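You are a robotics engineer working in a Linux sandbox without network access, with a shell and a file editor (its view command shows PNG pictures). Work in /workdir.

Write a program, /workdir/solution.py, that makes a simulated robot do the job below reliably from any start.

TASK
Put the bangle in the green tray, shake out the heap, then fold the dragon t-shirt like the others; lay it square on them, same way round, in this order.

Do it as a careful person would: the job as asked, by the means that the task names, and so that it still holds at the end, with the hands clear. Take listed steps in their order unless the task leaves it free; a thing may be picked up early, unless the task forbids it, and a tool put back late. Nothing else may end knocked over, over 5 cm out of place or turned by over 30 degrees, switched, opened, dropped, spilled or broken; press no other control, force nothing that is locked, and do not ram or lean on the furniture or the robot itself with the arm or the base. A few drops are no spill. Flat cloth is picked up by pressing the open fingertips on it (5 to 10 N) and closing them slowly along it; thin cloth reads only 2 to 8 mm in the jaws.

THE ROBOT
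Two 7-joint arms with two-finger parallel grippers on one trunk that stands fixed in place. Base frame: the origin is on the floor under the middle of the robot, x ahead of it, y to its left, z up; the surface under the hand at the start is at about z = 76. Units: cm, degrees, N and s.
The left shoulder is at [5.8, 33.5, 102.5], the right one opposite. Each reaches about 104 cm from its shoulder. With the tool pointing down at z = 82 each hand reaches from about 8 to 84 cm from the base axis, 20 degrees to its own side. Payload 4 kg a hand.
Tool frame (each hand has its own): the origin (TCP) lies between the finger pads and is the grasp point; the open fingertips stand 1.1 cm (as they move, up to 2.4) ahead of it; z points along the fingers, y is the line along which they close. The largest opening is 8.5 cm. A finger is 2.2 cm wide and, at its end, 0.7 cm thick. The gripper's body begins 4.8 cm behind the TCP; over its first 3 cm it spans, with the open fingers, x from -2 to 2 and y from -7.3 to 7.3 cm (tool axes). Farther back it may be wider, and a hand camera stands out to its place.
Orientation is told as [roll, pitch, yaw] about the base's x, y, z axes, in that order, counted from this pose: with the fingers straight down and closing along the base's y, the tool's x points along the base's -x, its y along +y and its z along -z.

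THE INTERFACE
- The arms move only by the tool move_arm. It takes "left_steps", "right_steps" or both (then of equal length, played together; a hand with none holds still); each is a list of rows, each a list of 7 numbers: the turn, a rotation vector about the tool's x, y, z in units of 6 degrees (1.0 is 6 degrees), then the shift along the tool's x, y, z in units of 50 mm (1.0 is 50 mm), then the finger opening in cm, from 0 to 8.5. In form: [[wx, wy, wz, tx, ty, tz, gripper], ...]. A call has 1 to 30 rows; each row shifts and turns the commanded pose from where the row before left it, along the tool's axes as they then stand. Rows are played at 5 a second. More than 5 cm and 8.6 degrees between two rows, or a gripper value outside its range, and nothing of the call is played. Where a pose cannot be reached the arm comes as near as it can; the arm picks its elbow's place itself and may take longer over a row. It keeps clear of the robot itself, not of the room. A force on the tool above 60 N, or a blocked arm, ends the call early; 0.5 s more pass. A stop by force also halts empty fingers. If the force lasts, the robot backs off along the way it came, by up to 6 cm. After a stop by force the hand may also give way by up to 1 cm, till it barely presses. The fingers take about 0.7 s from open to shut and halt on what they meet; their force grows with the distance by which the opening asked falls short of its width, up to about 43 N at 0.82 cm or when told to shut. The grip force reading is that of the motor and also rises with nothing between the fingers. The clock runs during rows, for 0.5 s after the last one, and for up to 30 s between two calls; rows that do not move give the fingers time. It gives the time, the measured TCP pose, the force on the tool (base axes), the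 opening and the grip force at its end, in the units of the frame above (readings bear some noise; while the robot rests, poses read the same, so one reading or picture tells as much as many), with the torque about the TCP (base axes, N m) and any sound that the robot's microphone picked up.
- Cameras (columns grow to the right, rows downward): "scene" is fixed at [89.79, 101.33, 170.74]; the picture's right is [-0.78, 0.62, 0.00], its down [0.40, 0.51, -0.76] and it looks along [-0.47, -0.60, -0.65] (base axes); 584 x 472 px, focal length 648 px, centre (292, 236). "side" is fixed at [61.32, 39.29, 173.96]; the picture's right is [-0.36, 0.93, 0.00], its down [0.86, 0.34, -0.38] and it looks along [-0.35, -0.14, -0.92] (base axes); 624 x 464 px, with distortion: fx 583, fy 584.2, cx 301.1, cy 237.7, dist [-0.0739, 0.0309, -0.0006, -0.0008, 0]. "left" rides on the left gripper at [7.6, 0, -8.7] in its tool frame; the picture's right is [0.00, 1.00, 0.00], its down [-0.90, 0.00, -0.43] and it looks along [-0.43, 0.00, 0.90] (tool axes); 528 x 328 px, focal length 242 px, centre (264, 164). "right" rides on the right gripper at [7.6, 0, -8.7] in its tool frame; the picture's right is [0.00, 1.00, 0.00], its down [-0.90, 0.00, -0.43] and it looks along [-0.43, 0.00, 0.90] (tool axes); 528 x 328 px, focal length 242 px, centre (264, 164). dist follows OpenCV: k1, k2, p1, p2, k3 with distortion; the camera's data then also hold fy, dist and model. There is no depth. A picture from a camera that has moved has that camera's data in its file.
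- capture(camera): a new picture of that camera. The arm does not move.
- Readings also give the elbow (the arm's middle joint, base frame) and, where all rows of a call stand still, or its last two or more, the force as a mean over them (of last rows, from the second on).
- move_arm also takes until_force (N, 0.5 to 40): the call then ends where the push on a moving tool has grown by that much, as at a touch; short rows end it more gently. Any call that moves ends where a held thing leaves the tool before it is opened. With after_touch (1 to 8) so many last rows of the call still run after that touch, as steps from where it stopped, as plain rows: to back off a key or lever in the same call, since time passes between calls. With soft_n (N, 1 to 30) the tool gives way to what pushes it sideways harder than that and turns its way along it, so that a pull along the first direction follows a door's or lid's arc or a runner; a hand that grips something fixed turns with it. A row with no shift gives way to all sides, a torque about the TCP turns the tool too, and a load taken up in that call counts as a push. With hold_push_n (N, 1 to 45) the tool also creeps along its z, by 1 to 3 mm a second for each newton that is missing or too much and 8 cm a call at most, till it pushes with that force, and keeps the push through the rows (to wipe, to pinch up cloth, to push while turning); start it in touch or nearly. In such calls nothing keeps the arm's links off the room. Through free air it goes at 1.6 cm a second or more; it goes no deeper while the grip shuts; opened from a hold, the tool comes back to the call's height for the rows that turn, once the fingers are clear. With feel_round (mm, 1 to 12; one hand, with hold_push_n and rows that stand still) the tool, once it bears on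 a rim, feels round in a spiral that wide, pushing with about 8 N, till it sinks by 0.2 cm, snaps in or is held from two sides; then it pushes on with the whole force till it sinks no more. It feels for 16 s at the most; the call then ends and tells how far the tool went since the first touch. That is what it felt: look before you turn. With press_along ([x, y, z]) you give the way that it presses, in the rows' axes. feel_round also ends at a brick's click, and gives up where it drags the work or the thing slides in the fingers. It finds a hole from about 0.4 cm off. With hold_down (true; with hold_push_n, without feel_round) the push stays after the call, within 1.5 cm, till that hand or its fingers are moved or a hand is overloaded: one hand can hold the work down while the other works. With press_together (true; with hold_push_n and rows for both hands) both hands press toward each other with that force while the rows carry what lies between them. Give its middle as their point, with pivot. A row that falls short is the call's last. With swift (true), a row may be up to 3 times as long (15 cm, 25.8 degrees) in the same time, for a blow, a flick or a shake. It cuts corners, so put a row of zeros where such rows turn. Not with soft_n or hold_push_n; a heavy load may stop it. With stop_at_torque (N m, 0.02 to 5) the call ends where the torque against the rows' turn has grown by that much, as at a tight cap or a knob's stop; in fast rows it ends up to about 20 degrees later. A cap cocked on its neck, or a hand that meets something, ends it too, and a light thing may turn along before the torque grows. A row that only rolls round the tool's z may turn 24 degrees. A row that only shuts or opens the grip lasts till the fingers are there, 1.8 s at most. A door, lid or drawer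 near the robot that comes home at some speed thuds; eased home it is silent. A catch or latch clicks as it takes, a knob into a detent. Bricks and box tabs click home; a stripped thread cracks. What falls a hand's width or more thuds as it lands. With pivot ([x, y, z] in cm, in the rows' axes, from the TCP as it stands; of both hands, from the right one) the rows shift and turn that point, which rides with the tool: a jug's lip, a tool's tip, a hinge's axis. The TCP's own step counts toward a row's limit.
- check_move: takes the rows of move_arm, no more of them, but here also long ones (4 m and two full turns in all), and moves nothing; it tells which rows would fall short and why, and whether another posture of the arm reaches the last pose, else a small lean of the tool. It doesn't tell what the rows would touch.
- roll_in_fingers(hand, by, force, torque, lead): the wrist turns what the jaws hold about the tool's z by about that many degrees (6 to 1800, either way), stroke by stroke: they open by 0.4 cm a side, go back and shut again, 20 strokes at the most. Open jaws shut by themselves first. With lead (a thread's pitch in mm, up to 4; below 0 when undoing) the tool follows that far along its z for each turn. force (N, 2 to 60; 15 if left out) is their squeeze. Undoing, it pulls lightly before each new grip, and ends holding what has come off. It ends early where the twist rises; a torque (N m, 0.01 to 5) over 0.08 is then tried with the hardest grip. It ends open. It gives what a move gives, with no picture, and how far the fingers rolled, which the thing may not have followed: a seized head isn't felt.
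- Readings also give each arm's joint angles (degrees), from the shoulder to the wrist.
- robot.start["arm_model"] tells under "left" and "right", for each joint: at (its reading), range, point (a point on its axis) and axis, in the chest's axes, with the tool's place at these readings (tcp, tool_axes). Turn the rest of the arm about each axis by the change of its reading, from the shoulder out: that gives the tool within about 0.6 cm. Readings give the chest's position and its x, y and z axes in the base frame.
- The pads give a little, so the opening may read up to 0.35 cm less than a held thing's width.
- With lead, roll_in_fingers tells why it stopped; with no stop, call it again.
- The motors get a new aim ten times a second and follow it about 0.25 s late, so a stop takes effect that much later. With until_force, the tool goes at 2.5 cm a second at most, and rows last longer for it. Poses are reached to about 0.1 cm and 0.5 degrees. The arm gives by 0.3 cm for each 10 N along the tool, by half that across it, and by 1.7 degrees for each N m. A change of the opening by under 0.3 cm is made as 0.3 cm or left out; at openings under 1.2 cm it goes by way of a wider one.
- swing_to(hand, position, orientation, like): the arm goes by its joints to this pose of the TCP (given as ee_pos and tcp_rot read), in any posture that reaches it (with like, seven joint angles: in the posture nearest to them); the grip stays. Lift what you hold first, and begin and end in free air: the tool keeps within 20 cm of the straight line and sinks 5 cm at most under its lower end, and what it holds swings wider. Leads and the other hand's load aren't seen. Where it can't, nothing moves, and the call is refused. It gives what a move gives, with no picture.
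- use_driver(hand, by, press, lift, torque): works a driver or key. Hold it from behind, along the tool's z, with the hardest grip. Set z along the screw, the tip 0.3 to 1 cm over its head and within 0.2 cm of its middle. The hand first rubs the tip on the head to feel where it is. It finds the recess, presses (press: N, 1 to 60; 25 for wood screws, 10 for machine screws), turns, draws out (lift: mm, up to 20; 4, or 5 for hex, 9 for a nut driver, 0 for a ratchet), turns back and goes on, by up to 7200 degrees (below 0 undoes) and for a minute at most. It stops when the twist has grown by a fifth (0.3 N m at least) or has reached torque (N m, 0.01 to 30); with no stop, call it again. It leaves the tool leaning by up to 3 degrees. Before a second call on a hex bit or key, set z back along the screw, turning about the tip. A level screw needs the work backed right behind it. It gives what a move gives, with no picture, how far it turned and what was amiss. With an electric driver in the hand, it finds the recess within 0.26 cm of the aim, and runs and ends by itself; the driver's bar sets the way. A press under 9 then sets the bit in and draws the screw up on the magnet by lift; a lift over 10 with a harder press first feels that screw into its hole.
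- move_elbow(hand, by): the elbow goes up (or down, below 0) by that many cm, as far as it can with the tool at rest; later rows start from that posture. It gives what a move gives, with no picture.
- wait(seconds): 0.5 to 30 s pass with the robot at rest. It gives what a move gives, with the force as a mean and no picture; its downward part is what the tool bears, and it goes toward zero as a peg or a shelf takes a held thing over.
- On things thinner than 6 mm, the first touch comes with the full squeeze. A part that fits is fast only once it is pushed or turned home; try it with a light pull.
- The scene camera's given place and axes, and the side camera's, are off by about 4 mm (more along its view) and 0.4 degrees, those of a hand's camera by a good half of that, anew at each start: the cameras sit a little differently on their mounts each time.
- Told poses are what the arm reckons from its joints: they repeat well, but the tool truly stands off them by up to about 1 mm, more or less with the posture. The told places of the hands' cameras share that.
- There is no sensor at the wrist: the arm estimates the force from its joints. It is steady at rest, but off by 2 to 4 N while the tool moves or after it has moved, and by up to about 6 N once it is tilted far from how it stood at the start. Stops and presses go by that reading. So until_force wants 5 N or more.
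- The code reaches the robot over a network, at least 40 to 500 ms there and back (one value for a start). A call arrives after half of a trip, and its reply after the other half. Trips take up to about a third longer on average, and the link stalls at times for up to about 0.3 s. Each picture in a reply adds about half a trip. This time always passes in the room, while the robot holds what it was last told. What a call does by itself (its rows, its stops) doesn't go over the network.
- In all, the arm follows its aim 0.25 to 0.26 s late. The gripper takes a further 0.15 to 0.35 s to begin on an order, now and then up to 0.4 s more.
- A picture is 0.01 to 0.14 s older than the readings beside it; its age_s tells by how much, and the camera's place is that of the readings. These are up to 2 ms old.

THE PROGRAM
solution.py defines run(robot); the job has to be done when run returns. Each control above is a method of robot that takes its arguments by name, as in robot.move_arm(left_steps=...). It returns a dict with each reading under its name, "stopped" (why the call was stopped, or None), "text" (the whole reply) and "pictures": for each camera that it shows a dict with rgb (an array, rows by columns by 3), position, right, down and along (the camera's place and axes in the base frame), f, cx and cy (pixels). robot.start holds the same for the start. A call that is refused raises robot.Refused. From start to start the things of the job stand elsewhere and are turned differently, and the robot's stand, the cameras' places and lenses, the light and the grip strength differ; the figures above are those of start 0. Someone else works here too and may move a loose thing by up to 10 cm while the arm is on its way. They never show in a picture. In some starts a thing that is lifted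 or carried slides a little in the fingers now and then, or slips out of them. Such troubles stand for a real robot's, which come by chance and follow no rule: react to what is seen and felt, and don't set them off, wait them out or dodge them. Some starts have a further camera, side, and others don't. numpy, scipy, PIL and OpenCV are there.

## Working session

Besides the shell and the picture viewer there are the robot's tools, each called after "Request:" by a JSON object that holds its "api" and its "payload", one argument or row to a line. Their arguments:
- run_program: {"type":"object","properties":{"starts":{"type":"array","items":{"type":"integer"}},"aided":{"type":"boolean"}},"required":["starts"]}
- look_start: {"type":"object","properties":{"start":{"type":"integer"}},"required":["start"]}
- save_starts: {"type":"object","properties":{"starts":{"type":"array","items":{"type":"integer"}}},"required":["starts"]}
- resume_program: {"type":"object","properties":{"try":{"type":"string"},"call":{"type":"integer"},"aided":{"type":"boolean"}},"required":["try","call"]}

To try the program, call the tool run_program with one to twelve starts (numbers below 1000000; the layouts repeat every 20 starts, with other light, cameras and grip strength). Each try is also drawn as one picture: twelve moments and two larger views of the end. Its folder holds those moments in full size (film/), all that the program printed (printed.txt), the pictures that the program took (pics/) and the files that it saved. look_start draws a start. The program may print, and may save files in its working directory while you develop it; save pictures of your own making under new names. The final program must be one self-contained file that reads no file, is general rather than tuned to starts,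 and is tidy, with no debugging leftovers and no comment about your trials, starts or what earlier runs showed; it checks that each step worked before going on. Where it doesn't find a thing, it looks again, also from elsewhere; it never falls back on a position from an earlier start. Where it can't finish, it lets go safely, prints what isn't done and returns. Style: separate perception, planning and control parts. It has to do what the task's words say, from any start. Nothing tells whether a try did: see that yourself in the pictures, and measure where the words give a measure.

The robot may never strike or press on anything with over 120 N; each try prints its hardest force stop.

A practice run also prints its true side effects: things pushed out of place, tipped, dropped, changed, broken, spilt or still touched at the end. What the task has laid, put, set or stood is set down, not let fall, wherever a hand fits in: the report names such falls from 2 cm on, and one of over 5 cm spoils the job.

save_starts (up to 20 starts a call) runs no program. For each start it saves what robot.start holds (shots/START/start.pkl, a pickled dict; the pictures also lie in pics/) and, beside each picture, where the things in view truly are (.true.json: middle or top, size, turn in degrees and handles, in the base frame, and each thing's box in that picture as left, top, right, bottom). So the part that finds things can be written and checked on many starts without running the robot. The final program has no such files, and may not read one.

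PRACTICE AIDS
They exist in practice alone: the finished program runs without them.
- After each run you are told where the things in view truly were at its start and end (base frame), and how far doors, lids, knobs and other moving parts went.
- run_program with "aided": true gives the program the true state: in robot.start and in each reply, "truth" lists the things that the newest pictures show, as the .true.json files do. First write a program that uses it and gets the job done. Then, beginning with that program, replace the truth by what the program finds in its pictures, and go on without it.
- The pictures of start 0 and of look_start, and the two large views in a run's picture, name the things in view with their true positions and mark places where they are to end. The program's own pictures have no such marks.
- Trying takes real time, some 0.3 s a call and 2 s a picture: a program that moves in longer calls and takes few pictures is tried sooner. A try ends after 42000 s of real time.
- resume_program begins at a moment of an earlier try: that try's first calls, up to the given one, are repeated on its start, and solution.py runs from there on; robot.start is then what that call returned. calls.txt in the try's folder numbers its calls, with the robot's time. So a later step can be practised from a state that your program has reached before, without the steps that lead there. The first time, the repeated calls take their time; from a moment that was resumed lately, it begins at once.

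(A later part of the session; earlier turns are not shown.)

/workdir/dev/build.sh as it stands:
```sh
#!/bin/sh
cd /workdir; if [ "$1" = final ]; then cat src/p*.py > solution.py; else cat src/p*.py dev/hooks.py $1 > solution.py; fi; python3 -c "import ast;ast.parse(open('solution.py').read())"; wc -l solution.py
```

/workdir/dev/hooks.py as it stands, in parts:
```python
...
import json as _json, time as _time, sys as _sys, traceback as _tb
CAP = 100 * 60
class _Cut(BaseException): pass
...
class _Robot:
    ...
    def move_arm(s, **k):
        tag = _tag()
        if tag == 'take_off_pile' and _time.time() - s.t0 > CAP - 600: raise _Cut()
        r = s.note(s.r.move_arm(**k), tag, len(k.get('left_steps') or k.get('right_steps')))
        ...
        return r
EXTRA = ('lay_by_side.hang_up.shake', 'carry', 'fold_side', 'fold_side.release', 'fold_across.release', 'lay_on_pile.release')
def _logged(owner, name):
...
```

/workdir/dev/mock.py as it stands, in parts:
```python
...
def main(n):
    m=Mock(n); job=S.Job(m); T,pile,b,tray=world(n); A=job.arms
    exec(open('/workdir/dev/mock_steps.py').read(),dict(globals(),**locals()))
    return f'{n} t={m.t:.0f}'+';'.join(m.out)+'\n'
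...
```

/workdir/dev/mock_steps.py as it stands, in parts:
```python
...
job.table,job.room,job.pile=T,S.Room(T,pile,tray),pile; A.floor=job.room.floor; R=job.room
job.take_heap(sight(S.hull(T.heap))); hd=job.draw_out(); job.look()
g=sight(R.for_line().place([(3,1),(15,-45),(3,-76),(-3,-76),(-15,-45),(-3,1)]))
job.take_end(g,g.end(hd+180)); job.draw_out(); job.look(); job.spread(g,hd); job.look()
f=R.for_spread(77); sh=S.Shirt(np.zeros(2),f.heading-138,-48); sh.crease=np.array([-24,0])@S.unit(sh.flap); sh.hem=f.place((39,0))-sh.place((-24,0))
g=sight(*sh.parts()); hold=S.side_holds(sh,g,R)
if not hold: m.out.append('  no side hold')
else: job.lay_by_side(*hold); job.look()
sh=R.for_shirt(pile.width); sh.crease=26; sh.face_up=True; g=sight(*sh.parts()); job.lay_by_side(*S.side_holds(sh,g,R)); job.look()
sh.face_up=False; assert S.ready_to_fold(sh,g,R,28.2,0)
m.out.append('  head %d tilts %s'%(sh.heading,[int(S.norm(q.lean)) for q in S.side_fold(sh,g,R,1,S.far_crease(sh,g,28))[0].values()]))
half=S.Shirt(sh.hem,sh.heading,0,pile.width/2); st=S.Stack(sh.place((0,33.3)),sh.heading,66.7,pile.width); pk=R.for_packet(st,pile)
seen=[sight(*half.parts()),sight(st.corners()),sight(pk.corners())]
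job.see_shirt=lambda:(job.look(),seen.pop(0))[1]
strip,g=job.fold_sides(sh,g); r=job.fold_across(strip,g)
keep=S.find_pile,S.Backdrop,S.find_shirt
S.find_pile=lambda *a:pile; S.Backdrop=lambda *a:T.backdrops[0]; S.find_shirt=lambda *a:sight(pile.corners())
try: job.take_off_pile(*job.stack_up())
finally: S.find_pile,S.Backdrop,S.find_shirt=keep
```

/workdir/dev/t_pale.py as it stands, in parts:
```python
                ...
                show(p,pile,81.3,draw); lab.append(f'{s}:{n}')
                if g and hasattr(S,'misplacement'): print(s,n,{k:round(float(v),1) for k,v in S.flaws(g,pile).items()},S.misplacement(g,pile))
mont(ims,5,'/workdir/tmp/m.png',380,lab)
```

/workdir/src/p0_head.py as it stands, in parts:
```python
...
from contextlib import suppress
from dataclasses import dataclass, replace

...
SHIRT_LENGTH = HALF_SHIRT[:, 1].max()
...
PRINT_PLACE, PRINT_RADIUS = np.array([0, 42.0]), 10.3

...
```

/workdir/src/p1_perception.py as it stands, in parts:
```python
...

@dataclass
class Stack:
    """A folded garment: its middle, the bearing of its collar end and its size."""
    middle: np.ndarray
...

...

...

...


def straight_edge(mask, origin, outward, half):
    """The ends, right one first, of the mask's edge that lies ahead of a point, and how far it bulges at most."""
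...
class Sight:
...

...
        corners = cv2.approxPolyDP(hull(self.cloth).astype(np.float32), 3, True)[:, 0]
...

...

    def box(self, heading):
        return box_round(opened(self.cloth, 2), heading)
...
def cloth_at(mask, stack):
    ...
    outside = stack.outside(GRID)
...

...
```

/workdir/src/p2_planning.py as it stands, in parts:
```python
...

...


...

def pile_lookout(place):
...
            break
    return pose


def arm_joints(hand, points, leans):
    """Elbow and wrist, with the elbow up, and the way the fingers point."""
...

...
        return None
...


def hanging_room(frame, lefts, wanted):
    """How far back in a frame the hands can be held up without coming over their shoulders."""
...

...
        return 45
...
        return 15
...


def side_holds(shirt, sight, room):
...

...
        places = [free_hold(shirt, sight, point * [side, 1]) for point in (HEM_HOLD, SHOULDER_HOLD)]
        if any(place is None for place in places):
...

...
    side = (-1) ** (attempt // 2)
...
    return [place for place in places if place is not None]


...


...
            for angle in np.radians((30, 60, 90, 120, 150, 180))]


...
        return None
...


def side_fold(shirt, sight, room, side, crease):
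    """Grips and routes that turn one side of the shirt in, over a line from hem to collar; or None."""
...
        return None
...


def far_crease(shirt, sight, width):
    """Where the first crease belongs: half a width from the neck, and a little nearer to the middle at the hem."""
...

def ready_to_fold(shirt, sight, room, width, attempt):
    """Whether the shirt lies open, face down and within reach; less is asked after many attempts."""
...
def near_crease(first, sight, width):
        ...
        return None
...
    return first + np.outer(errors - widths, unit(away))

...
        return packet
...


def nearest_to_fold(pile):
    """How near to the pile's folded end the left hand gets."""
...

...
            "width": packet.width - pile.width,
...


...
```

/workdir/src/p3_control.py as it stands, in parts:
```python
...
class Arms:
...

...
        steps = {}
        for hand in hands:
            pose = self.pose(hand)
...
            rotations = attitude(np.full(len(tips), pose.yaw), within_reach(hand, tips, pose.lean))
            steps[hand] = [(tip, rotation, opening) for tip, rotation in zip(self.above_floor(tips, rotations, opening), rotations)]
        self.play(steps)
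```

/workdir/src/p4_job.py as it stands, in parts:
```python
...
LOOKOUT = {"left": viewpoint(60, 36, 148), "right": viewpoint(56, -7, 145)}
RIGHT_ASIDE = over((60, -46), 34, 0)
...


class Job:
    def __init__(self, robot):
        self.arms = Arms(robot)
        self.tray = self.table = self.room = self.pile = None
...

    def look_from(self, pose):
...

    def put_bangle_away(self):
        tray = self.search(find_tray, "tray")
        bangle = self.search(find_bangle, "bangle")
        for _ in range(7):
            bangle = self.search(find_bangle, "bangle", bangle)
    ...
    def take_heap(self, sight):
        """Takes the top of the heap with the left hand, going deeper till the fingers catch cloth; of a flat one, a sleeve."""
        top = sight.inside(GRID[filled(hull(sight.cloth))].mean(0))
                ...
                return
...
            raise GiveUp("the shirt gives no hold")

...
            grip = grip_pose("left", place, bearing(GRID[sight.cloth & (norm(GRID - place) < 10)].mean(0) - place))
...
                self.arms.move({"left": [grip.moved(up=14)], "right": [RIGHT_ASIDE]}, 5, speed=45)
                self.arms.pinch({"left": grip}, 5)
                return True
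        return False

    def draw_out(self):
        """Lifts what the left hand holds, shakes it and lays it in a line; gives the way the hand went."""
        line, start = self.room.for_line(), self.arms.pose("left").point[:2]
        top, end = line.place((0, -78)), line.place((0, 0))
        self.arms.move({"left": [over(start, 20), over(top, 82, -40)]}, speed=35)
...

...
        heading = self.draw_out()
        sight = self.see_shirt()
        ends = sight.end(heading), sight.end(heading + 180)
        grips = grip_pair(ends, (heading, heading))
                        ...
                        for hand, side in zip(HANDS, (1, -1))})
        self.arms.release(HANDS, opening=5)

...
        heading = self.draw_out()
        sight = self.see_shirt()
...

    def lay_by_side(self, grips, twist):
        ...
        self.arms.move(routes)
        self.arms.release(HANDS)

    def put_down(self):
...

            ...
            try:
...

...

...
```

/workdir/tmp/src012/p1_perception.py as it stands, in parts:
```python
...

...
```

```bash
cd /workdir/dev && python3 - <<'E'
from ed import *
# ---- perception
sub(P0,"PRINT_PLACE, PRINT_RADIUS","NECKLINE = (1.5, 7.2, 20), (-1.7, 0, -5.7)\nPRINT_PLACE, PRINT_RADIUS")
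between(P1,"def find_neck(","def straight_edge(",'''def neck_offset(mask, origin, heading, lefts):
    """How far the neck lies to the left of a line along the shirt, by the outline at so many cm left of the neck."""
    outline = skyline(mask, origin, heading)

    def misfit(middle):
        rest = np.interp(middle + lefts, *outline) - np.interp(np.abs(lefts), *NECKLINE)
        return np.abs(rest - np.polyval(np.polyfit(lefts, rest, 1), lefts)).mean() + 0.015 * abs(middle)

    return min(np.arange(-5, 5.1, 0.25), key=misfit)


''')
between(P1,"    def tips(self):","    def box(self",'''    def tips(self, near):
        """Points just inside the corners of the cloth's outline, the nearest to a place first."""
        corners = cv2.approxPolyDP(hull(self.cloth).astype(np.float32), 3, True)[:, 0]
        return [self.inside(corner) for corner in corners[np.argsort(norm(corners - near))]]

    def armpit(self):
        """The deepest notch in the cloth's outline."""
        return GRID[~self.cloth][depth(filled(hull(self.cloth)))[~self.cloth].argmax()]

''')
sub(P1,"    return np.any([~mask & mask] + [patch for patch in patches(opened(mask & (outside < 9), 0.6), 5) if (outside[patch] < 0).mean() > 0.3], 0)",
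"    parts = [patch for patch in patches(opened(mask & (outside < 9), 0.6), 5) if (outside[patch] < 0).mean() > 0.3]\n    return mask & np.any(parts, 0)")
# ---- planning
between(P2,"HEM_HOLD, SHOULDER_HOLD","\n\n@dataclass",'''HEM_HOLD, SHOULDER_HOLD, SLEEVE_HOLD = np.array([23, 2.0]), np.array([26, 56.5]), np.array([34, 48.0])
CORNER_INSET, FOLD_INSET, COLLAR_INSET = 2.8, 2.3, np.array([2.5, 4.4])
SLEEVE_CREASE, TAPER = 24.5, 1.3
FOLD_TAKES, PINCH_DRAGS, HEM_TRAILS, LET_GO = 1.0, 0.8, 23.5, 2.4
ONTO_PILE = np.array([(40, 35), (16, 20), (6, 11), (1.3, 5), (0.3, LET_GO)])
TOLERANCE = {"length": 1.9, "width": 2.4, "sides": 1.5, "collar": 2.5, "print": 3.0, "ridges": 2.5, "place": 2.3}
''')
between(P2,"def pile_lookout(","def arm_joints(",'''def pile_lookout(place):
    """The right hand's viewpoint over a place, turned and tilted to suit the arm's reach."""
    yaw = min((90, -90), key=lambda yaw: abs(norm(place - 23 * unit(yaw) - SHOULDER["right"][:2]) - 50))
    upright = viewpoint(*(place - 6 * unit(yaw)), 134, yaw)
    away = outward("right", upright.point)
    for tilt in range(30):
        pose = Pose(upright.point - [*(0.72 * tilt * away), 0], yaw, upright.lean + tilt * away)
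        if np.allclose(within_reach("right", pose.point, pose.lean), pose.lean):
            break
    return pose


''')
sub(P2,"def hanging_room(",'''def tray_return(tray, home):
    """The poses at its rim from which and to which the tray is drawn home; None if it is near enough."""
    walls = (tray + np.roll(tray, 1, 0)) / 2 - tray.mean(0)
    wall = walls[walls[:, 1].argmin()]
    turn = wrap(bearing(home[1] - home[0]) - bearing(wall), 90)
    if norm(home.mean(0) - tray.mean(0)) < 3.8 and abs(turn) < 22:
        return None
    return [over(corners.mean(0) + (norm(wall) - 0.5) * unit(side), 1, side + 90)
            for corners, side in ((tray, bearing(wall)), (home, bearing(wall) + turn))]


def hanging_room(''')
between(P2,"def side_holds(","        places = [free_hold(shirt, sight, point * [side, 1])",'''def hem_twist(shirt, sight):
    """How far the hand at the hem has to turn so that its corner opens as the shirt is hung up."""
    if lies_open(shirt):
        return 45
    main, turned = (filled(part) for part in shirt.parts())
    if area(sight.ink & grown(main & turned, -2.5)) > 40:
        return 15
    return 45 if area(sight.ink) > 0.8 * np.pi * PRINT_RADIUS ** 2 else 150 if sight.ink.any() else 120


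def side_holds(shirt, sight, room):
    """Grips on the hem corner and the shoulder of one side, and the twist for the hem; or None.

    An open shirt is best taken by its near side, any other by the side that brings it to lie face down."""
    preferred, twist = -1 if shirt.face_up or lies_open(shirt) else 1, hem_twist(shirt, sight)
    for side in (preferred, -preferred):
''')
between(P2,"def loose_ends(","def ready_to_fold(",'''def hem_corners(shirt, sight, attempt):
    """The free corners of the hem; they take turns at being first."""
    side = (-1) ** (attempt // 2)
    places = [free_hold(shirt, sight, HEM_HOLD * [u, 1]) for u in (side, -side)]
    return [place for place in places if place is not None]


def first_grip(hand, shirt, sight, room, points):
    """A grip across the shirt at the first of some points on it that can be taken, or None."""
    return next(filter(room.admits, (grip_pose(hand, sight.inside(shirt.place(point)), shirt.heading) for point in points)), None)


def turn_over(grip, crease, inward):
    """The arc that lays a pinched edge over a crease through a point."""
    radius = (crease - grip.point[:2]) @ unit(inward) - FOLD_TAKES
    return [grip.moved(unit(inward) * radius * (1 - np.cos(angle)), LET_GO + 0.5 * radius * np.sin(angle))
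            for angle in np.radians((30, 60, 90, 120, 150, 180))]


def sleeve_fold(shirt, sight, room):
    """The grip and route that turn the near sleeve in, or None if it does not stand out or cannot be taken."""
    grip = first_grip("right", shirt, sight, room, np.linspace(SLEEVE_HOLD, (28.5, 46), 7) * [-1, 1])
    crease, inward = shirt.place((-SLEEVE_CREASE, SLEEVE_HOLD[1])), shirt.heading + 90
    if grip is None or (crease - grip.point[:2]) @ unit(inward) < 3:
        return None
    return {"right": grip}, {"right": turn_over(grip, crease, inward)}


def side_fold(shirt, sight, room, side, crease):
    """Grips and routes that turn one side of the shirt in, over a line from hem to collar; or None."""
    choices = {"left": np.linspace(HEM_HOLD, HEM_HOLD + [0, 15], 6), "right": np.linspace(SHOULDER_HOLD, (21, 60), 6)}
    grips = {hand: first_grip(hand, shirt, sight, room, choices[hand] * [side, 1]) for hand in HANDS}
    if crease is None or not all(grips.values()):
        return None
    return grips, {hand: turn_over(grips[hand], crease[0], bearing(crease[1] - crease[0]) - 90 * side) for hand in HANDS}


def far_crease(shirt, sight, width):
    """Where the first crease belongs: half a width from the neck, and a little nearer to the middle at the hem."""
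    neck = np.clip(neck_offset(sight.cloth, shirt.hem, shirt.heading, np.arange(-14, 1)), -3.5, 1.2)
    return shirt.place([(width / 2 - TAPER, 0), (neck + width / 2, SHIRT_LENGTH)])


''')
sub(P2,"    widths = width + np.array([-2 * TAPER, 2 * FLARE]) + np.clip(errors[1], -0.5, 0.5)","    widths = width + np.array([-2 * TAPER, 0]) + np.clip(errors[1] - PINCH_DRAGS, -0.7, 0.7)")
sub(P2,"def nearest_to_fold(",'''def over_hem(packet, lower, hem):
    """Where the packet belongs, given the corners of the hem, which was meant to end a `lower` part."""
    if hem is None:
        return packet
    turns = wrap(np.array([bearing(hem[0] - hem[1]) - 90, bearing(hem.mean(0) - packet.place(0, 0))]) - packet.heading)
    heading = packet.heading + np.clip(turns, -12, 12).mean()
    return replace(packet, middle=hem.mean(0) + (packet.length / 2 - lower.length) * unit(heading), heading=heading)


def nearest_to_fold(''')
sub(P0,"import dataclass","import dataclass, replace")
between(P2,"def flaws(",None,'''def flaws(sight, pile):
    """By how many cm a folded shirt falls short of one that lies neatly on the pile, in each respect."""
    packet = sight.box(pile.heading)
    sides = [skyline(sight.cloth, packet.middle, packet.heading + turn)[1] for turn in (90, 180, 270)]
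    ink = np.percentile(packet.locate(GRID[sight.ink])[:, 1], (0.2, 99.8)) if sight.ink.any() else np.zeros(2)
    edges = np.percentile(pile.locate(GRID[sight.cloth]), (0.05, 99.95), axis=0)
    return {"length": np.ptp(packet.locate(GRID[sight.cloth])[:, 0]) + CELL - pile.length,
            "width": packet.width - pile.width,
            "sides": max(side.max() - np.percentile(side, 65) for side in sides),
            "collar": neck_offset(sight.cloth, packet.middle, packet.heading, np.arange(-10, 11)),
            "print": ink.mean(),
            "ridges": 2 * PRINT_RADIUS - np.ptp(ink),
            "place": np.abs(edges - [(0, -pile.width / 2), (pile.length, pile.width / 2)]).max()}


def untidiness(sight, pile, respects=tuple(TOLERANCE)):
    """The worst of a folded shirt's flaws, as a share of what is tolerated."""
    found = flaws(sight, pile)
    return max(abs(found[respect]) / TOLERANCE[respect] for respect in respects)
''')
# ---- control
between(P3,"    def release(",None,'''    def release(self, hands, opening=3.5):
        """Opens the fingers and lifts them off."""
        steps = {}
        for hand in hands:
            pose = self.pose(hand)
            tips = pose.point + np.outer((0, 2.5, 6), (0, 0, 1))
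            rotations = attitude(np.full(len(tips), pose.yaw), within_reach(hand, tips, pose.lean))
            steps[hand] = [(tip, rotation, opening) for tip, rotation in zip(self.above_floor(tips, rotations, opening), rotations)]
        self.play(steps)
''')
# ---- job
sub(P4,"if not any(self.take_end(sight, place) for place in sight.tips() + [top]):","if not self.take_end(sight, sight.tips(sight.armpit()) + [top]):")
sub(P4,'''going deeper till the fingers catch cloth."""''','''going deeper till the fingers catch cloth; of a flat one, a sleeve."""''')
between(P4,"    def take_end(","    def draw_out(",'''    def take_end(self, sight, places):
        """Pinches, with the left hand, the first of some places at the cloth's rim where that can be done."""
        for place in places:
            grip = grip_pose("left", place, bearing(GRID[sight.cloth & (norm(GRID - place) < 10)].mean(0) - place))
            if self.room.admits(grip):
                self.take_left(grip)
                return True
        return False

    def take_left(self, grip, thickness=0.1):
        self.arms.move({"left": [grip.moved(up=14)], "right": [RIGHT_ASIDE]}, 5, speed=45)
        self.arms.pinch({"left": grip}, 5, thickness)

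''')
sub(P4,'''    def spread(self, sight, heading):
        """Lays the shirt out by the two ends of its line; gives the way the hands went."""
''','''    def spread(self):
        """Draws what the left hand holds into a line and lays it out by the line's two ends."""
        heading = self.draw_out()
        sight = self.see_shirt()
''')
sub(P4,'''        self.arms.release(HANDS, opening=5)
        return frame.heading
''','''        self.arms.release(HANDS, opening=5)

    def shake_out(self):
        """Shakes the shirt by what the left hand holds, takes the end that hung lowest and spreads it from there."""
        heading = self.draw_out()
        sight = self.see_shirt()
        tail = sight.end(heading + 180)
        if self.take_end(sight, [tail] + sight.tips(tail)):
            self.spread()
''')
sub(P4,'''        self.arms.release(HANDS)
        return frame.heading
''','''        self.arms.release(HANDS)
''')
sub(P4,"        self.tray = self.table = self.room = self.pile = None\n","        self.tray = self.table = self.room = self.pile = None\n        self.attempts = iter(range(MOST_ATTEMPTS))\n")
sub(P4,"RIGHT_ASIDE = over((60, -46), 34, 0)\n","RIGHT_ASIDE = over((60, -46), 34, 0)\nMOST_ATTEMPTS, MOST_LAYS, MOST_FOLDINGS = 28, 4, 4\n")
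between(P4,"    def open_out(",None,'''    def open_out(self):
        """Shakes and lays the shirt till it lies open and face down."""
        lays, by_hem = 0, False
        for attempt in self.attempts:
            sight = self.see_shirt()
            shirt = ShirtFit(sight).best() if attempt and area(sight.cloth) > 1500 else None
            known = shirt is not None and shirt.misfit < 0.16
            if known and ready_to_fold(shirt, sight, self.room, self.pile.width, attempt):
                return shirt, sight
            hopeful = known and lays < MOST_LAYS + (shirt.face_up and shirt.misfit < 0.07)
            holds = hopeful and side_holds(shirt, sight, self.room)
            lays, by_hem = lays + 1 if holds else 0, hopeful and not holds and not by_hem
            try:
                if holds:
                    self.lay_by_side(*holds)
                elif by_hem and self.take_end(sight, hem_corners(shirt, sight, attempt)):
                    self.spread()
                else:
                    self.take_heap(sight)
                    self.shake_out()
            except Mishap:
                self.put_down()
        raise GiveUp("the shirt would not lie flat")

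    def take(self, grips, opening=4.5, thickness=0.1):
        """Pinches the shirt for a fold; a failed try is repeated once, from fresh postures."""
        try:
            self.arms.pinch(grips, opening, thickness)
        except Mishap:
            self.put_down()
            self.look()
            self.arms.pinch(grips, opening, thickness)

    def turn_in(self, plan):
        if not plan:
            raise Mishap("a side cannot be folded as it lies")
        grips, routes = plan
        self.take(grips)
        self.arms.move(routes, speed=18)
        self.arms.check_hold(grips)
        self.arms.release(grips)

    def fold_sides(self, shirt, sight):
        """Turns the near sleeve and both sides in; gives the long strip."""
        sleeve, first = sleeve_fold(shirt, sight, self.room), far_crease(shirt, sight, self.pile.width)
        if sleeve:
            self.turn_in(sleeve)
        self.turn_in(side_fold(shirt, sight, self.room, 1, first))
        sight = self.see_shirt()
        self.turn_in(side_fold(shirt, sight, self.room, -1, near_crease(first, sight, self.pile.width)))
        sight = self.see_shirt()
        strip = sight.box(shirt.heading)
        if abs(strip.width - self.pile.width) > 4:
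            raise Mishap("the strip is not neat")
        return strip, sight

    def corner_grips(self, stack, sight, alongs, inset, yaws):
        """Grips on the two corners at one end of a stack, with the left hand nearer to the robot."""
        near = np.sign(unit(stack.heading)[1]) * (stack.width / 2 - inset)
        grips = grip_pair([sight.inside(stack.place(along, side * near), 1.5) for along, side in zip(alongs, (1, -1))], yaws)
        if not grips:
            raise Mishap("a corner is out of reach")
        return grips

    def carry(self, grips, ends, heading, way, speed, lift=True):
        """Takes two held corners by stations, each a shift from their ends along a heading and a height."""
        turn = wrap(bearing(ends[0] - ends[1]) - bearing(grips["left"].point - grips["right"].point))
        self.arms.move({hand: lift * [grips[hand].moved(up=4)]
                        + [over(end + shift * unit(heading), height, grips[hand].yaw + turn) for shift, height in way]
                        for hand, end in zip(HANDS, ends)}, speed=speed)
        self.arms.check_hold(HANDS)

    def fold_across(self, strip, sight):
        """Lifts the strip by its shoulders, trails its lower part into place and lays the upper part back over it."""
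        grips = self.corner_grips(strip, sight, 2 * [strip.length - COLLAR_INSET[1]], COLLAR_INSET[0], 2 * [strip.heading + 90])
        self.take(grips, 5.5, 0.3)
        sides = norm(grips["left"].point - grips["right"].point) * np.array([0.5, -0.5])
        packet = self.room.for_packet(strip, self.pile)
        top, hem = packet.length - COLLAR_INSET[1], SHIRT_LENGTH - packet.length - 0.5
        way = [(hem, 36), (hem, top + hem - 0.3), (hem - HEM_TRAILS, 50), (-2, top + 2)]
        self.carry(grips, [packet.place(0, side) for side in sides], packet.heading, way, 20)
        lower = replace(packet, middle=packet.place(hem / 2, 0), length=hem)
        packet = over_hem(packet, lower, find_hem(self.arms.picture("right"), lower))
        way = [(-0.5 * top, 0.65 * top), (0, 5), (0, 1.8)]
        self.carry(grips, [packet.place(top, side) for side in sides], packet.heading, way, 20, lift=False)
        self.arms.release(HANDS)

    def lay_on_pile(self, sight):
        """Lifts the packet by its folded end and lays it on the pile, collar first."""
        packet = sight.box(90)
        grips = self.corner_grips(packet, sight, (nearest_to_fold(self.pile), FOLD_INSET), CORNER_INSET,
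                                  (packet.heading, packet.heading + 90))
        self.take(grips, thickness=0.6)
        ends = [self.pile.place(*packet.locate(grips[hand].point)) for hand in HANDS]
        self.carry(grips, ends, self.pile.heading, ONTO_PILE + (0, PILE_TOP - TABLE), 16)
        self.arms.release(HANDS)

    def undo(self, sight, height):
        """Takes the packet by a shoulder and shakes it out again."""
        packet = sight.box(90)
        grip = grip_pose("left", sight.inside(packet.place(packet.length - 3, 8), 2), packet.heading, height=height)
        if grip is None:
            raise Mishap("the packet is out of reach")
        self.arms.move({"right": [RIGHT_ASIDE]}, speed=45)
        self.arms.pinch({"left": grip}, thickness=0.3)
        self.shake_out()

    def stack_up(self, slack):
        """Lays the packet on the pile and gives its untidiness there; one that exceeds the slack is undone."""
        lookout, before = self.measure_pile(self.pile.middle)
        sight = self.see_shirt()
        if untidiness(sight, self.pile, ("width", "sides", "ridges")) > slack + 0.7:
            return self.undo(sight, 0)
        try:
            self.lay_on_pile(sight)
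        except Mishap:
            self.put_down()
        sight = find_on_pile(before, self.look_from(lookout), self.pile)
        if sight is None:
            return None
        result = untidiness(sight, self.pile)
        return result if result <= slack else self.undo(sight, PILE_TOP - TABLE)

    def fold_shirt(self):
        self.survey()
        foldings, result = 0, None
        while result is None:
            try:
                self.fold_across(*self.fold_sides(*self.open_out()))
                foldings += 1
                result = self.stack_up(0.9 + 0.1 * foldings if foldings < MOST_FOLDINGS else np.inf)
            except Mishap:
                self.put_down()
        if result > 1.2:
            raise GiveUp("the folds would not come out neatly")

    def check_tray(self):
        """Draws the tray back if the cloth has dragged it, and sees that the bangle is still in it."""
        arms = self.arms
        arms.floor = None
        for _ in range(3):
            poses = tray_return(self.search(find_tray, "tray"), self.tray)
            if not poses:
                break
            with suppress(Mishap):
                arms.move({"left": [poses[0].moved(up=4)]}, 2.6, speed=40)
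                arms.move({"left": [poses[0]]}, until_force=8)
                arms.set_fingers(["left"], 0)
                arms.move({"left": [poses[1]]}, speed=8)
            arms.release(["left"], opening=2.6)
        self.put_bangle_away()

    def get_ready(self):
        for hand in ("right", "left"):
            self.arms.swing(hand, LOOKOUT[hand])


def run(robot):
    job = Job(robot)
    steps = [(job.get_ready, "the bangle is not in the tray and the t-shirt is not folded"),
             (job.put_bangle_away, "the bangle is not in the tray and the t-shirt is not folded"),
             (job.fold_shirt, "the t-shirt does not lie neatly folded on the pile"),
             (job.check_tray, "the bangle may no longer be in the tray")]
    for step, undone in steps:
        try:
            step()
        except (GiveUp, Mishap, robot.Refused) as reason:
            job.put_down()
            print(f"Not done: {undone} ({reason}).")
            return
''')
sub(P4,'''    def put_bangle_away(self):
        for hand in ("right", "left"):
            self.arms.swing(hand, LOOKOUT[hand])
''','''    def put_bangle_away(self):
''')
sub(P4,'''                self.take_left(grip)
                return True
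        return False

    def take_left(self, grip, thickness=0.1):
        self.arms.move({"left": [grip.moved(up=14)], "right": [RIGHT_ASIDE]}, 5, speed=45)
        self.arms.pinch({"left": grip}, 5, thickness)
''','''                self.arms.move({"left": [grip.moved(up=14)], "right": [RIGHT_ASIDE]}, 5, speed=45)
                self.arms.pinch({"left": grip}, 5)
                return True
        return False
''')
E
cat > t_look.py <<'E'
from w12 import *
import json
for n in range(20):
    t=[t for f in glob.glob(f'/workdir/shots/{n}/pics/*.true.json') for t in (lambda j:j if isinstance(j,list) else j.get('things',j))(json.load(open(f))) if 'folded' in t['name']][0]
    c=np.array(t['centre'][:2]); p=S.pile_lookout(c); R=S.attitude(p.yaw,p.lean); cam=p.point+R.apply(S.CAMERA_FROM_TIP)
    ax=[R.apply(a) for a in ([0,1,0],[-.9,0,-.43],[-.43,0,.9])]
    q=np.array([[*k,81.3] for k in S.Stack(c,90,36,28).corners()])-cam
    w=S.arm_joints('right',p.point,p.lean)[1]
    print(n,c,p.yaw,p.lean,'cam',cam-[*c,0],'wrist %.0f'%S.norm(w[:2]-S.SHOULDER['right'][:2]),(242*(q@ax[0])/(q@ax[2])).astype(int),(164+242*(q@ax[1])/(q@ax[2])).astype(int))
E
python3 t_look.py; sed -i "s/hasattr(S,'misplacement')/1/; s/,S.misplacement(g,pile))/,round(S.untidiness(g,pile),2))/" t_pale.py; python3 t_pale.py 012 | grep -v hem
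```

```text
20 151 {'length': -1.7, 'width': 2.7, 'sides': 0.8, 'collar': -1.5, 'print': -1.0, 'ridges': 0.7, 'place': 2.9} 1.28
21 167 {'length': 1.3, 'width': 5.3, 'sides': 2.7, 'collar': -3.8, 'print': -3.0, 'ridges': 2.8, 'place': 3.0} 2.21
23 168 {'length': 1.8, 'width': 2.5, 'sides': 0.6, 'collar': 2.5, 'print': 0.1, 'ridges': 0.6, 'place': 2.0} 1.04
24 150 {'length': 0.3, 'width': 3.2, 'sides': 0.9, 'collar': 2.2, 'print': 1.2, 'ridges': 0.6, 'place': 2.1} 1.34
27 224 {'length': -1.3, 'width': 1.0, 'sides': 0.8, 'collar': 0.2, 'print': -1.9, 'ridges': 0.5, 'place': 1.3} 0.71
28 168 {'length': -2.5, 'width': 1.2, 'sides': 0.4, 'collar': 2.5, 'print': 0.4, 'ridges': 1.0, 'place': 1.9} 1.34
31 203 {'length': 0.1, 'width': 2.8, 'sides': 1.2, 'collar': 0.2, 'print': -0.8, 'ridges': 1.0, 'place': 1.7} 1.17
32 215 {'length': -1.1, 'width': 2.5, 'sides': 0.7, 'collar': -1.5, 'print': -2.5, 'ridges': 1.3, 'place': 2.4} 1.05
34 200 {'length': 0.6, 'width': 1.6, 'sides': 0.5, 'collar': 0.2, 'print': -1.4, 'ridges': 0.9, 'place': 1.8} 0.79Traceback (most recent call last):
  File "/workdir/dev/t_look.py", line 4, in <module>
    t=[t for f in glob.glob(f'/workdir/shots/{n}/pics/*.true.json') for t in (lambda j:j if isinstance(j,list) else j.get('things',j))(json.load(open(f))) if 'folded' in t['name']][0]
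      ~~~~~~~~~~~~~~~~~~~~~~~~~~~~~~~~~~~~~~~~~~~~~~~~~~~~~~~~~~~~~~~~~~~~~~~~~~~~~~~~~~~~~~~~~~~~~~~~~~~~~~~~~~~~~~~~~~~~~~~~~~~~~~~~~~~~~~~~~~~~~~~~~~~~~~~~~~~~~~~~~~~~~~~~~~~~~~^^^
IndexError: list index out of range
```

```bash
cd /workdir/dev && python3 - <<'E'
from ed import *
sub(P2,"SLEEVE_CREASE, TAPER = 24.5, 1.3","SLEEVE_CREASE, NARROWER = 24.5, np.array([3.7, 0.6])")
sub(P2,"    return shirt.place([(width / 2 - TAPER, 0), (neck + width / 2, SHIRT_LENGTH)])","    return shirt.place(np.transpose([(width - NARROWER) / 2 + (0, neck), (0, SHIRT_LENGTH)]))")
sub(P2,"    widths = width + np.array([-2 * TAPER, 0]) + np.clip","    widths = width - NARROWER + np.clip")
E
cat > t_look.py <<'E'
from w12 import *
for n in range(20):
    t=truth(load(f'/workdir/runs/00{5+n//10}_start{n}','pile'),'folded orange')
    c=np.array(t['centre'][:2])-[0,1]; p=S.pile_lookout(c); R=S.attitude(p.yaw,p.lean); cam=p.point+R.apply(S.CAMERA_FROM_TIP)
    ax=[R.apply(a) for a in ([0,1,0],[-.9,0,-.43],[-.43,0,.9])]
    q=np.array([[*k,81.3] for k in S.Stack(c,90,36,28).corners()])-cam
    w=S.arm_joints('right',p.point,p.lean)[1]
    print(n,c,p.yaw,p.lean,'cam',cam-[*c,0],'wrist %.0f'%S.norm(w[:2]-S.SHOULDER['right'][:2]),(242*(q@ax[0])/(q@ax[2])).astype(int),(164+242*(q@ax[1])/(q@ax[2])).astype(int))
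E
python3 t_look.py
```

```text
Traceback (most recent call last):
  File "/workdir/dev/t_look.py", line 4, in <module>
    c=np.array(t['centre'][:2])-[0,1]; p=S.pile_lookout(c); R=S.attitude(p.yaw,p.lean); cam=p.point+R.apply(S.CAMERA_FROM_TIP)
               ~^^^^^^^^^^
TypeError: 'NoneType' object is not subscriptable
```

```bash
cd /workdir/dev && sed -i "s/^    t=truth.*/    t=S.find_pile(load(f'\/workdir\/runs\/00{5+n\/\/10}_start{n}','pile')[0],np.array([45,-40]))/; s/c=np.array(t\['centre'\]\[:2\])-\[0,1\]/c=t.middle/" t_look.py && python3 t_look.py
```

```text
0 [ 40.4 -35.7] 90 [11.5 22.1] cam [-10.7  -2.7 133.6] wrist 28 [-60  62  58 -69] [222 211  54  49]
1 [ 39.8 -47.4] 90 [15.1 15.7] cam [-14.    3.3 133. ] wrist 28 [-57  58  59 -71] [222 206  51  46]
2 [ 51.  -43.8] -90 [  4.  -25.7] cam [ -3.7   6.2 134. ] wrist 42 [ 66 -62 -64  63] [ 52  54 216 220]
3 [ 45.4 -45.5] 90 [13.4 18.7] cam [-12.4   0.5 133.3] wrist 34 [-58  60  59 -70] [222 209  53  47]
4 [ 49.2 -39.2] 90 [11.4 21.9] cam [-10.7  -2.5 133.6] wrist 37 [-60  62  59 -69] [222 211  54  49]
5 [ 44.5 -37.2] 90 [10.5 22.3] cam [ -9.8  -2.9 133.7] wrist 34 [-60  62  59 -69] [222 212  54  49]
6 [ 39.3 -42.8] 90 [15.1 17.7] cam [-14.    1.5 133.2] wrist 26 [-57  59  58 -71] [222 207  52  47]
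7 [ 54.6 -35.6] -90 [  8.9 -24.4] cam [ -8.4   4.9 133.8] wrist 42 [ 68 -59 -63  61] [ 51  55 213 222]
8 [ 54.8 -29.6] 90 [ 8.  24.8] cam [ -7.5  -5.3 133.9] wrist 43 [-62  64  59 -67] [222 214  55  51]
9 [ 44.9 -41. ] 90 [12.1 20.7] cam [-11.3  -1.4 133.5] wrist 34 [-59  61  59 -70] [222 210  53  48]
10 [ 39.4 -41.8] 90 [14.4 18.5] cam [-13.4   0.7 133.3] wrist 27 [-58  60  58 -71] [222 208  53  47]
11 [ 39.6 -40.1] 90 [13.7 19.5] cam [-12.8  -0.3 133.4] wrist 27 [-58  60  58 -70] [223 209  53  48]
12 [ 54.7 -30.3] 90 [ 8.  24.7] cam [ -7.4  -5.2 133.9] wrist 43 [-62  64  60 -67] [222 214  55  51]
13 [ 54.5 -35.6] -90 [  8.9 -24.4] cam [ -8.4   4.9 133.8] wrist 42 [ 68 -59 -63  61] [ 51  55 213 222]
14 [ 54.8 -40.7] -90 [  7.  -25.4] cam [ -6.5   5.9 133.9] wrist 43 [ 67 -60 -64  62] [ 52  55 215 221]
15 [ 44.  -37.4] 90 [11.5 21.9] cam [-10.7  -2.6 133.6] wrist 32 [-60  62  59 -69] [222 211  54  49]
16 [ 39.8 -45.8] 90 [15.4 16.2] cam [-14.3   2.8 133.1] wrist 27 [-57  58  58 -71] [222 206  52  46]
17 [ 54.3 -45.2] -90 [  5.  -25.9] cam [ -4.7   6.3 134. ] wrist 44 [ 66 -61 -64  63] [ 52  55 216 221]
18 [ 54.5 -50.3] -90 [  3. -26.] cam [ -2.8   6.5 134. ] wrist 45 [ 65 -62 -64  63] [ 53  54 217 220]
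19 [ 39.8 -31.8] -90 [ 11.5 -22.2] cam [-10.8   2.8 133.6] wrist 28 [ 69 -58 -62  60] [ 49  54 211 223]
```

```bash
cd /workdir/dev && python3 - <<'E'
from ed import *
between(P2,"def pile_lookout(","def arm_joints(",'''def pile_lookout(place):
    """The right hand's viewpoint over a place, tilted about that place no more than the arm needs."""
    for tilt, yaw in product(range(30), (-90, 90)):
        upright = viewpoint(*(place - 6 * unit(yaw)), 131, yaw)
        away = outward("right", upright.point)
        pose = Pose(upright.point - [*(0.66 * tilt * away), 0], yaw, upright.lean + tilt * away)
        if np.allclose(within_reach("right", pose.point, pose.lean), pose.lean):
            break
    return pose


''')
sub(P0,"import dataclass, replace\n","import dataclass, replace\nfrom itertools import product\n")
s=open('mock_steps.py').read()
a=s.index("job.take_heap("); 
s=s[:a]+'''job.take_heap(sight(S.hull(T.heap)))
g=sight(R.for_line().place([(3,1),(15,-45),(3,-76),(-3,-76),(-15,-45),(-3,1)]))
seen=[g,g]; job.see_shirt=lambda:(job.look(),seen.pop(0))[1]
job.shake_out(); job.look()
f=R.for_spread(77); sh=S.Shirt(np.zeros(2),f.heading-138,-48); sh.crease=np.array([-24,0])@S.unit(sh.flap); sh.hem=f.place((39,0))-sh.place((-24,0))
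g=sight(*sh.parts()); hold=S.side_holds(sh,g,R)
if not hold: m.out.append('  no side hold')
else: job.lay_by_side(*hold); job.look()
sh=R.for_shirt(pile.width); sh.crease=26; sh.face_up=True; g=sight(*sh.parts()); job.lay_by_side(*S.side_holds(sh,g,R)); job.look()
sh.face_up=False; assert S.ready_to_fold(sh,g,R,28.2,0)
sl=S.sleeve_fold(sh,g,R)
m.out.append('  head %d sleeve %s'%(sh.heading,sl and round(S.norm(sl[1]['right'][-1].point-sl[0]['right'].point))))
body=S.cut(S.cut(S.OUTLINE,S.unit(0),13.5),S.unit(180),25); st=S.Stack(sh.place((0,33.3)),sh.heading,66.7,pile.width-1); pk=R.for_packet(st,pile)
seen=[sight(sh.place(body)),sight(st.corners()),sight(pk.corners())]
strip,g=job.fold_sides(sh,g)
keep=S.find_pile,S.find_on_pile,S.find_hem,S.untidiness
un=[0,5]
S.find_pile=lambda *a:pile; S.find_on_pile=lambda *a:sight(pile.corners()); S.find_hem=lambda p,l:np.array([l.place(l.length+1,9),l.place(l.length,-15)]); S.untidiness=lambda *a:(keep[3](*a),un.pop(0))[1]
job.shake_out=job.draw_out
try: job.fold_across(strip,g); job.stack_up(1); job.look()
finally: S.find_pile,S.find_on_pile,S.find_hem,S.untidiness=keep
'''
open('mock_steps.py','w').write(s)
h=open('hooks.py').read()
h=h.replace("tag == 'take_off_pile' and","tag == 'stack_up.undo' and")
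h=h[:h.index("EXTRA = (")]+'''EXTRA = ('turn_in.release', 'carry', 'fold_across.release', 'lay_on_pile.release')
def _logged(owner, name):
    f = getattr(owner, name) if owner else globals()[name]
    def g(*a, **k):
        r = f(*a, **k)
        with np.printoptions(precision=1, suppress=True, legacy='1.25'): _L('  >', name, ' '.join(str({k: round(float(v), 1) for k, v in r.items()} if name == 'flaws' else r).split())[:400])
        return r
    setattr(owner, name, g) if owner else globals().__setitem__(name, g)
for _o, _n in ((ShirtFit, 'best'), (Room, 'best_frame')): _logged(_o, _n)
for _n in 'side_holds box_round flaws untidiness far_crease near_crease find_pile find_bangle follow_tray find_hem over_hem tray_return'.split(): _logged(None, _n)
Mishap.__init__ = lambda s, *a: (_L('  ! Mishap', *a), Exception.__init__(s, *a))[1]
_run = run
def run(robot):
    v = round(robot.start['left_ee_pos'][1] * 100) % 2; _L('  # pile', ('hang', 'trail')[v])
    if v: ONTO_PILE[:3] = (36, 20), (16, 16), (6, 10)
    try: _run(_Robot(robot))
    except _Cut: print('cut')
    except Exception: _L(_tb.format_exc()); print(_tb.format_exc()[-300:])
'''
open('hooks.py','w').write(h)
E
python3 t_look.py | cut -c1-90 | awk 'NR%3==1'; sh build.sh; time python3 mock.py | cut -c1-420
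```

```text
0 [ 40.4 -35.7] -90 [  3. -25.] cam [ -2.6   5.5 131. ] wrist 37 [ 70 -66 -68  67] [ 45  4
3 [ 45.4 -45.5] -90 [  0.  -25.5] cam [  0.   6. 131.] wrist 41 [ 68 -68 -68  68] [ 46  46
6 [ 39.3 -42.8] -90 [  0.  -25.5] cam [  0.   6. 131.] wrist 36 [ 68 -68 -68  68] [ 46  46
9 [ 44.9 -41. ] -90 [  0.  -25.5] cam [  0.   6. 131.] wrist 42 [ 68 -68 -68  68] [ 46  46
12 [ 54.7 -30.3] 90 [ 5. 25.] cam [ -4.4  -5.5 130.9] wrist 47 [-67  68  65 -71] [224 219 
15 [ 44.  -37.4] -90 [  2.  -25.3] cam [ -1.7   5.8 131. ] wrist 40 [ 69 -67 -68  68] [ 46
18 [ 54.5 -50.3] -90 [  0.  -25.5] cam [  0.   6. 131.] wrist 49 [ 68 -68 -68  68] [ 46  4
1569 solution.py
0 t=262  head -103 sleeve 15
1 t=263  head -105 sleeve 15; LEAN stack_up.undo
2 t=261  head -103 sleeve 12
3 t=262  head -111 sleeve 14
4 t=262  head -107 sleeve 10
5 t=262  head -103 sleeve 15
6 t=262  head -103 sleeve 15; LEAN stack_up.undo
7 t=255  head -89 sleeve None
8 t=254  head -93 sleeve None
9 t=262  head -103 sleeve 15
10 t=262  head -101 sleeve 15; LEAN stack_up.undo
11 t=261  head -113 sleeve 15; LEAN stack_up.undo
12 t=255  head -87 sleeve None
13 t=254  head -87 sleeve None
14 t=254  head -91 sleeve None
15 t=262  head -113 sleeve 13
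16 t=262  head -103 sleeve 15; LEAN stack_up.undo
17 t=263  head -85 sleeve 6
18 t=265  head -85 sleeve 6
19 t=263  head -101 sleeve 15

real	2m9.024s
user	3m46.184s
sys	0m5.468s
```

```bash
cd /workdir/dev && python3 - <<'E'
from ed import *
sub(P2,"np.linspace(SLEEVE_HOLD, (28.5, 46), 7) * [-1, 1])","np.linspace(SLEEVE_HOLD, SLEEVE_HOLD - [3, 0], 4) * [-1, 1])")
sub(P2,"@ unit(inward) < 3:","@ unit(inward) < 5:")
sub(P2,'"right": np.linspace(SHOULDER_HOLD, (21, 60), 6)}','"right": np.linspace((33, 56), (21, 59), 11)}')
sub('hooks.py','CAP = 100 * 60','CAP = 125 * 60')
E
cat > tray_test.py <<'E'

def _fs(self):
    home = self.tray
    a = np.radians(18); R = np.array([[np.cos(a), np.sin(a)], [-np.sin(a), np.cos(a)]])
    self.tray = (home - home.mean(0)) @ R + home.mean(0) + [5, 3]
    self.check_tray(); print('moved to', (self.tray.mean(0) - home.mean(0)).round(1))
    self.tray = home
Job.fold_shirt = _fs
E
sh build.sh dev/tray_test.py
```

```text
1577 solution.py
```

Request:
{"api": "run_program", "payload": {
  "starts": [0,7,15,18],
  "aided": true
}}

```text
start 0: the program ran to its end; ended at 99 s after 61 calls; force stops 0; side effects: none; picture: runs/013_start0/film.png
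truly, at the start (base frame, cm): bangle middle [41.4, 37.2, 77.1], turned -179.0 degrees; bangle tray top [36.5, 56.5, 76.5], turned -107.0 degrees; dragon t-shirt middle [46.4, 10.1, 80.3], its own corners (two of the hem, then the upper outer ends) [[52.7, 19.8, 76.2], [47.8, 15.6, 76.1], [35.2, 17.0, 77.1], [44.2, 17.5, 76.1]], the middle of its top edge [40.4, 5.3, 78.3], 13% lying open; green tray middle [36.5, 56.5, 77.2], turned -107.0 degrees
truly, at the end (base frame, cm): bangle middle [38.3, 58.4, 77.6], turned -152.0 degrees; bangle tray top [37.0, 56.9, 76.5], turned -107.0 degrees; dragon t-shirt middle [46.4, 10.1, 80.3], its own corners (two of the hem, then the upper outer ends) [[52.7, 19.8, 76.2], [47.8, 15.6, 76.1], [35.2, 17.0, 77.1], [44.2, 17.5, 76.1]], the middle of its top edge [40.4, 5.3, 78.3], 13% lying open; green tray middle [37.0, 56.9, 77.2], turned -107.0 degrees
moved to [4.8 3.3]

start 7: the program ran to its end; ended at 92 s after 60 calls; force stops 0; side effects: none; picture: runs/013_start7/film.png
truly, at the start (base frame, cm): bangle middle [53.5, 35.2, 77.1], turned 133.0 degrees; bangle tray top [55.8, 50.3, 76.5], turned -114.0 degrees; dragon t-shirt middle [60.1, 8.6, 80.3], its own corners (two of the hem, then the upper outer ends) [[69.6, 2.0, 76.2], [65.6, 7.0, 76.1], [67.3, 19.6, 77.1], [67.6, 10.6, 76.1]], the middle of its top edge [55.4, 14.7, 78.3], 13% lying open; green tray middle [55.8, 50.3, 77.2], turned -114.0 degrees
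truly, at the end (base frame, cm): bangle middle [56.2, 50.6, 77.6], turned 127.0 degrees; bangle tray top [56.5, 50.5, 76.5], turned -114.0 degrees; dragon t-shirt middle [60.1, 8.6, 80.3], its own corners (two of the hem, then the upper outer ends) [[69.6, 2.0, 76.2], [65.6, 7.0, 76.1], [67.3, 19.6, 77.1], [67.6, 10.6, 76.1]], the middle of its top edge [55.4, 14.7, 78.3], 13% lying open; green tray middle [56.5, 50.5, 77.2], turned -114.0 degrees
moved to [4.9 2.9]

start 15: the program ran to its end; ended at 98 s after 54 calls; force stops 1, the hardest at 60 N; side effects: none; picture: runs/013_start15/film.png
truly, at the start (base frame, cm): bangle middle [38.5, 37.6, 77.1], turned 179.0 degrees; bangle tray top [45.9, 55.6, 76.5], turned -71.0 degrees; dragon t-shirt middle [51.1, 4.2, 80.3], its own corners (two of the hem, then the upper outer ends) [[62.2, 7.5, 76.2], [55.8, 7.5, 76.1], [47.1, 16.7, 77.1], [54.3, 11.2, 76.1]], the middle of its top edge [43.4, 4.4, 78.3], 13% lying open; green tray middle [45.9, 55.6, 77.2], turned -71.0 degrees
truly, at the end (base frame, cm): bangle middle [49.0, 57.0, 77.6], turned -149.0 degrees; bangle tray top [49.6, 55.3, 76.5], turned -61.0 degrees; dragon t-shirt middle [51.1, 4.2, 80.3], its own corners (two of the hem, then the upper outer ends) [[62.2, 7.5, 76.2], [55.8, 7.5, 76.1], [47.1, 16.7, 77.1], [54.3, 11.2, 76.1]], the middle of its top edge [43.4, 4.4, 78.3], 13% lying open; green tray middle [49.6, 55.3, 77.2], turned -61.0 degrees
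moved to [ 3.7 -0.4]

start 18: the program ran to its end; ended at 150 s after 82 calls; force stops 0; side effects: none; picture: runs/013_start18/film.png
truly, at the start (base frame, cm): bangle middle [58.4, 25.7, 77.1], turned 75.0 degrees; bangle tray top [50.1, 43.4, 76.5], turned -77.0 degrees; dragon t-shirt middle [59.0, -5.9, 80.3], its own corners (two of the hem, then the upper outer ends) [[59.7, -17.5, 76.2], [61.1, -11.2, 76.1], [72.0, -4.7, 77.1], [65.2, -10.6, 76.1]], the middle of its top edge [60.9, 1.5, 78.3], 13% lying open; green tray middle [50.1, 43.4, 77.2], turned -77.0 degrees
truly, at the end (base frame, cm): bangle middle [53.2, 44.5, 77.6], turned 125.0 degrees; bangle tray top [53.2, 42.8, 76.5], turned -74.0 degrees; dragon t-shirt middle [59.0, -5.9, 80.3], its own corners (two of the hem, then the upper outer ends) [[59.7, -17.5, 76.2], [61.1, -11.2, 76.1], [72.0, -4.7, 77.1], [65.2, -10.6, 76.1]], the middle of its top edge [60.9, 1.5, 78.3], 13% lying open; green tray middle [53.2, 42.8, 77.2], turned -74.0 degrees
moved to [4.7 4.5]
```

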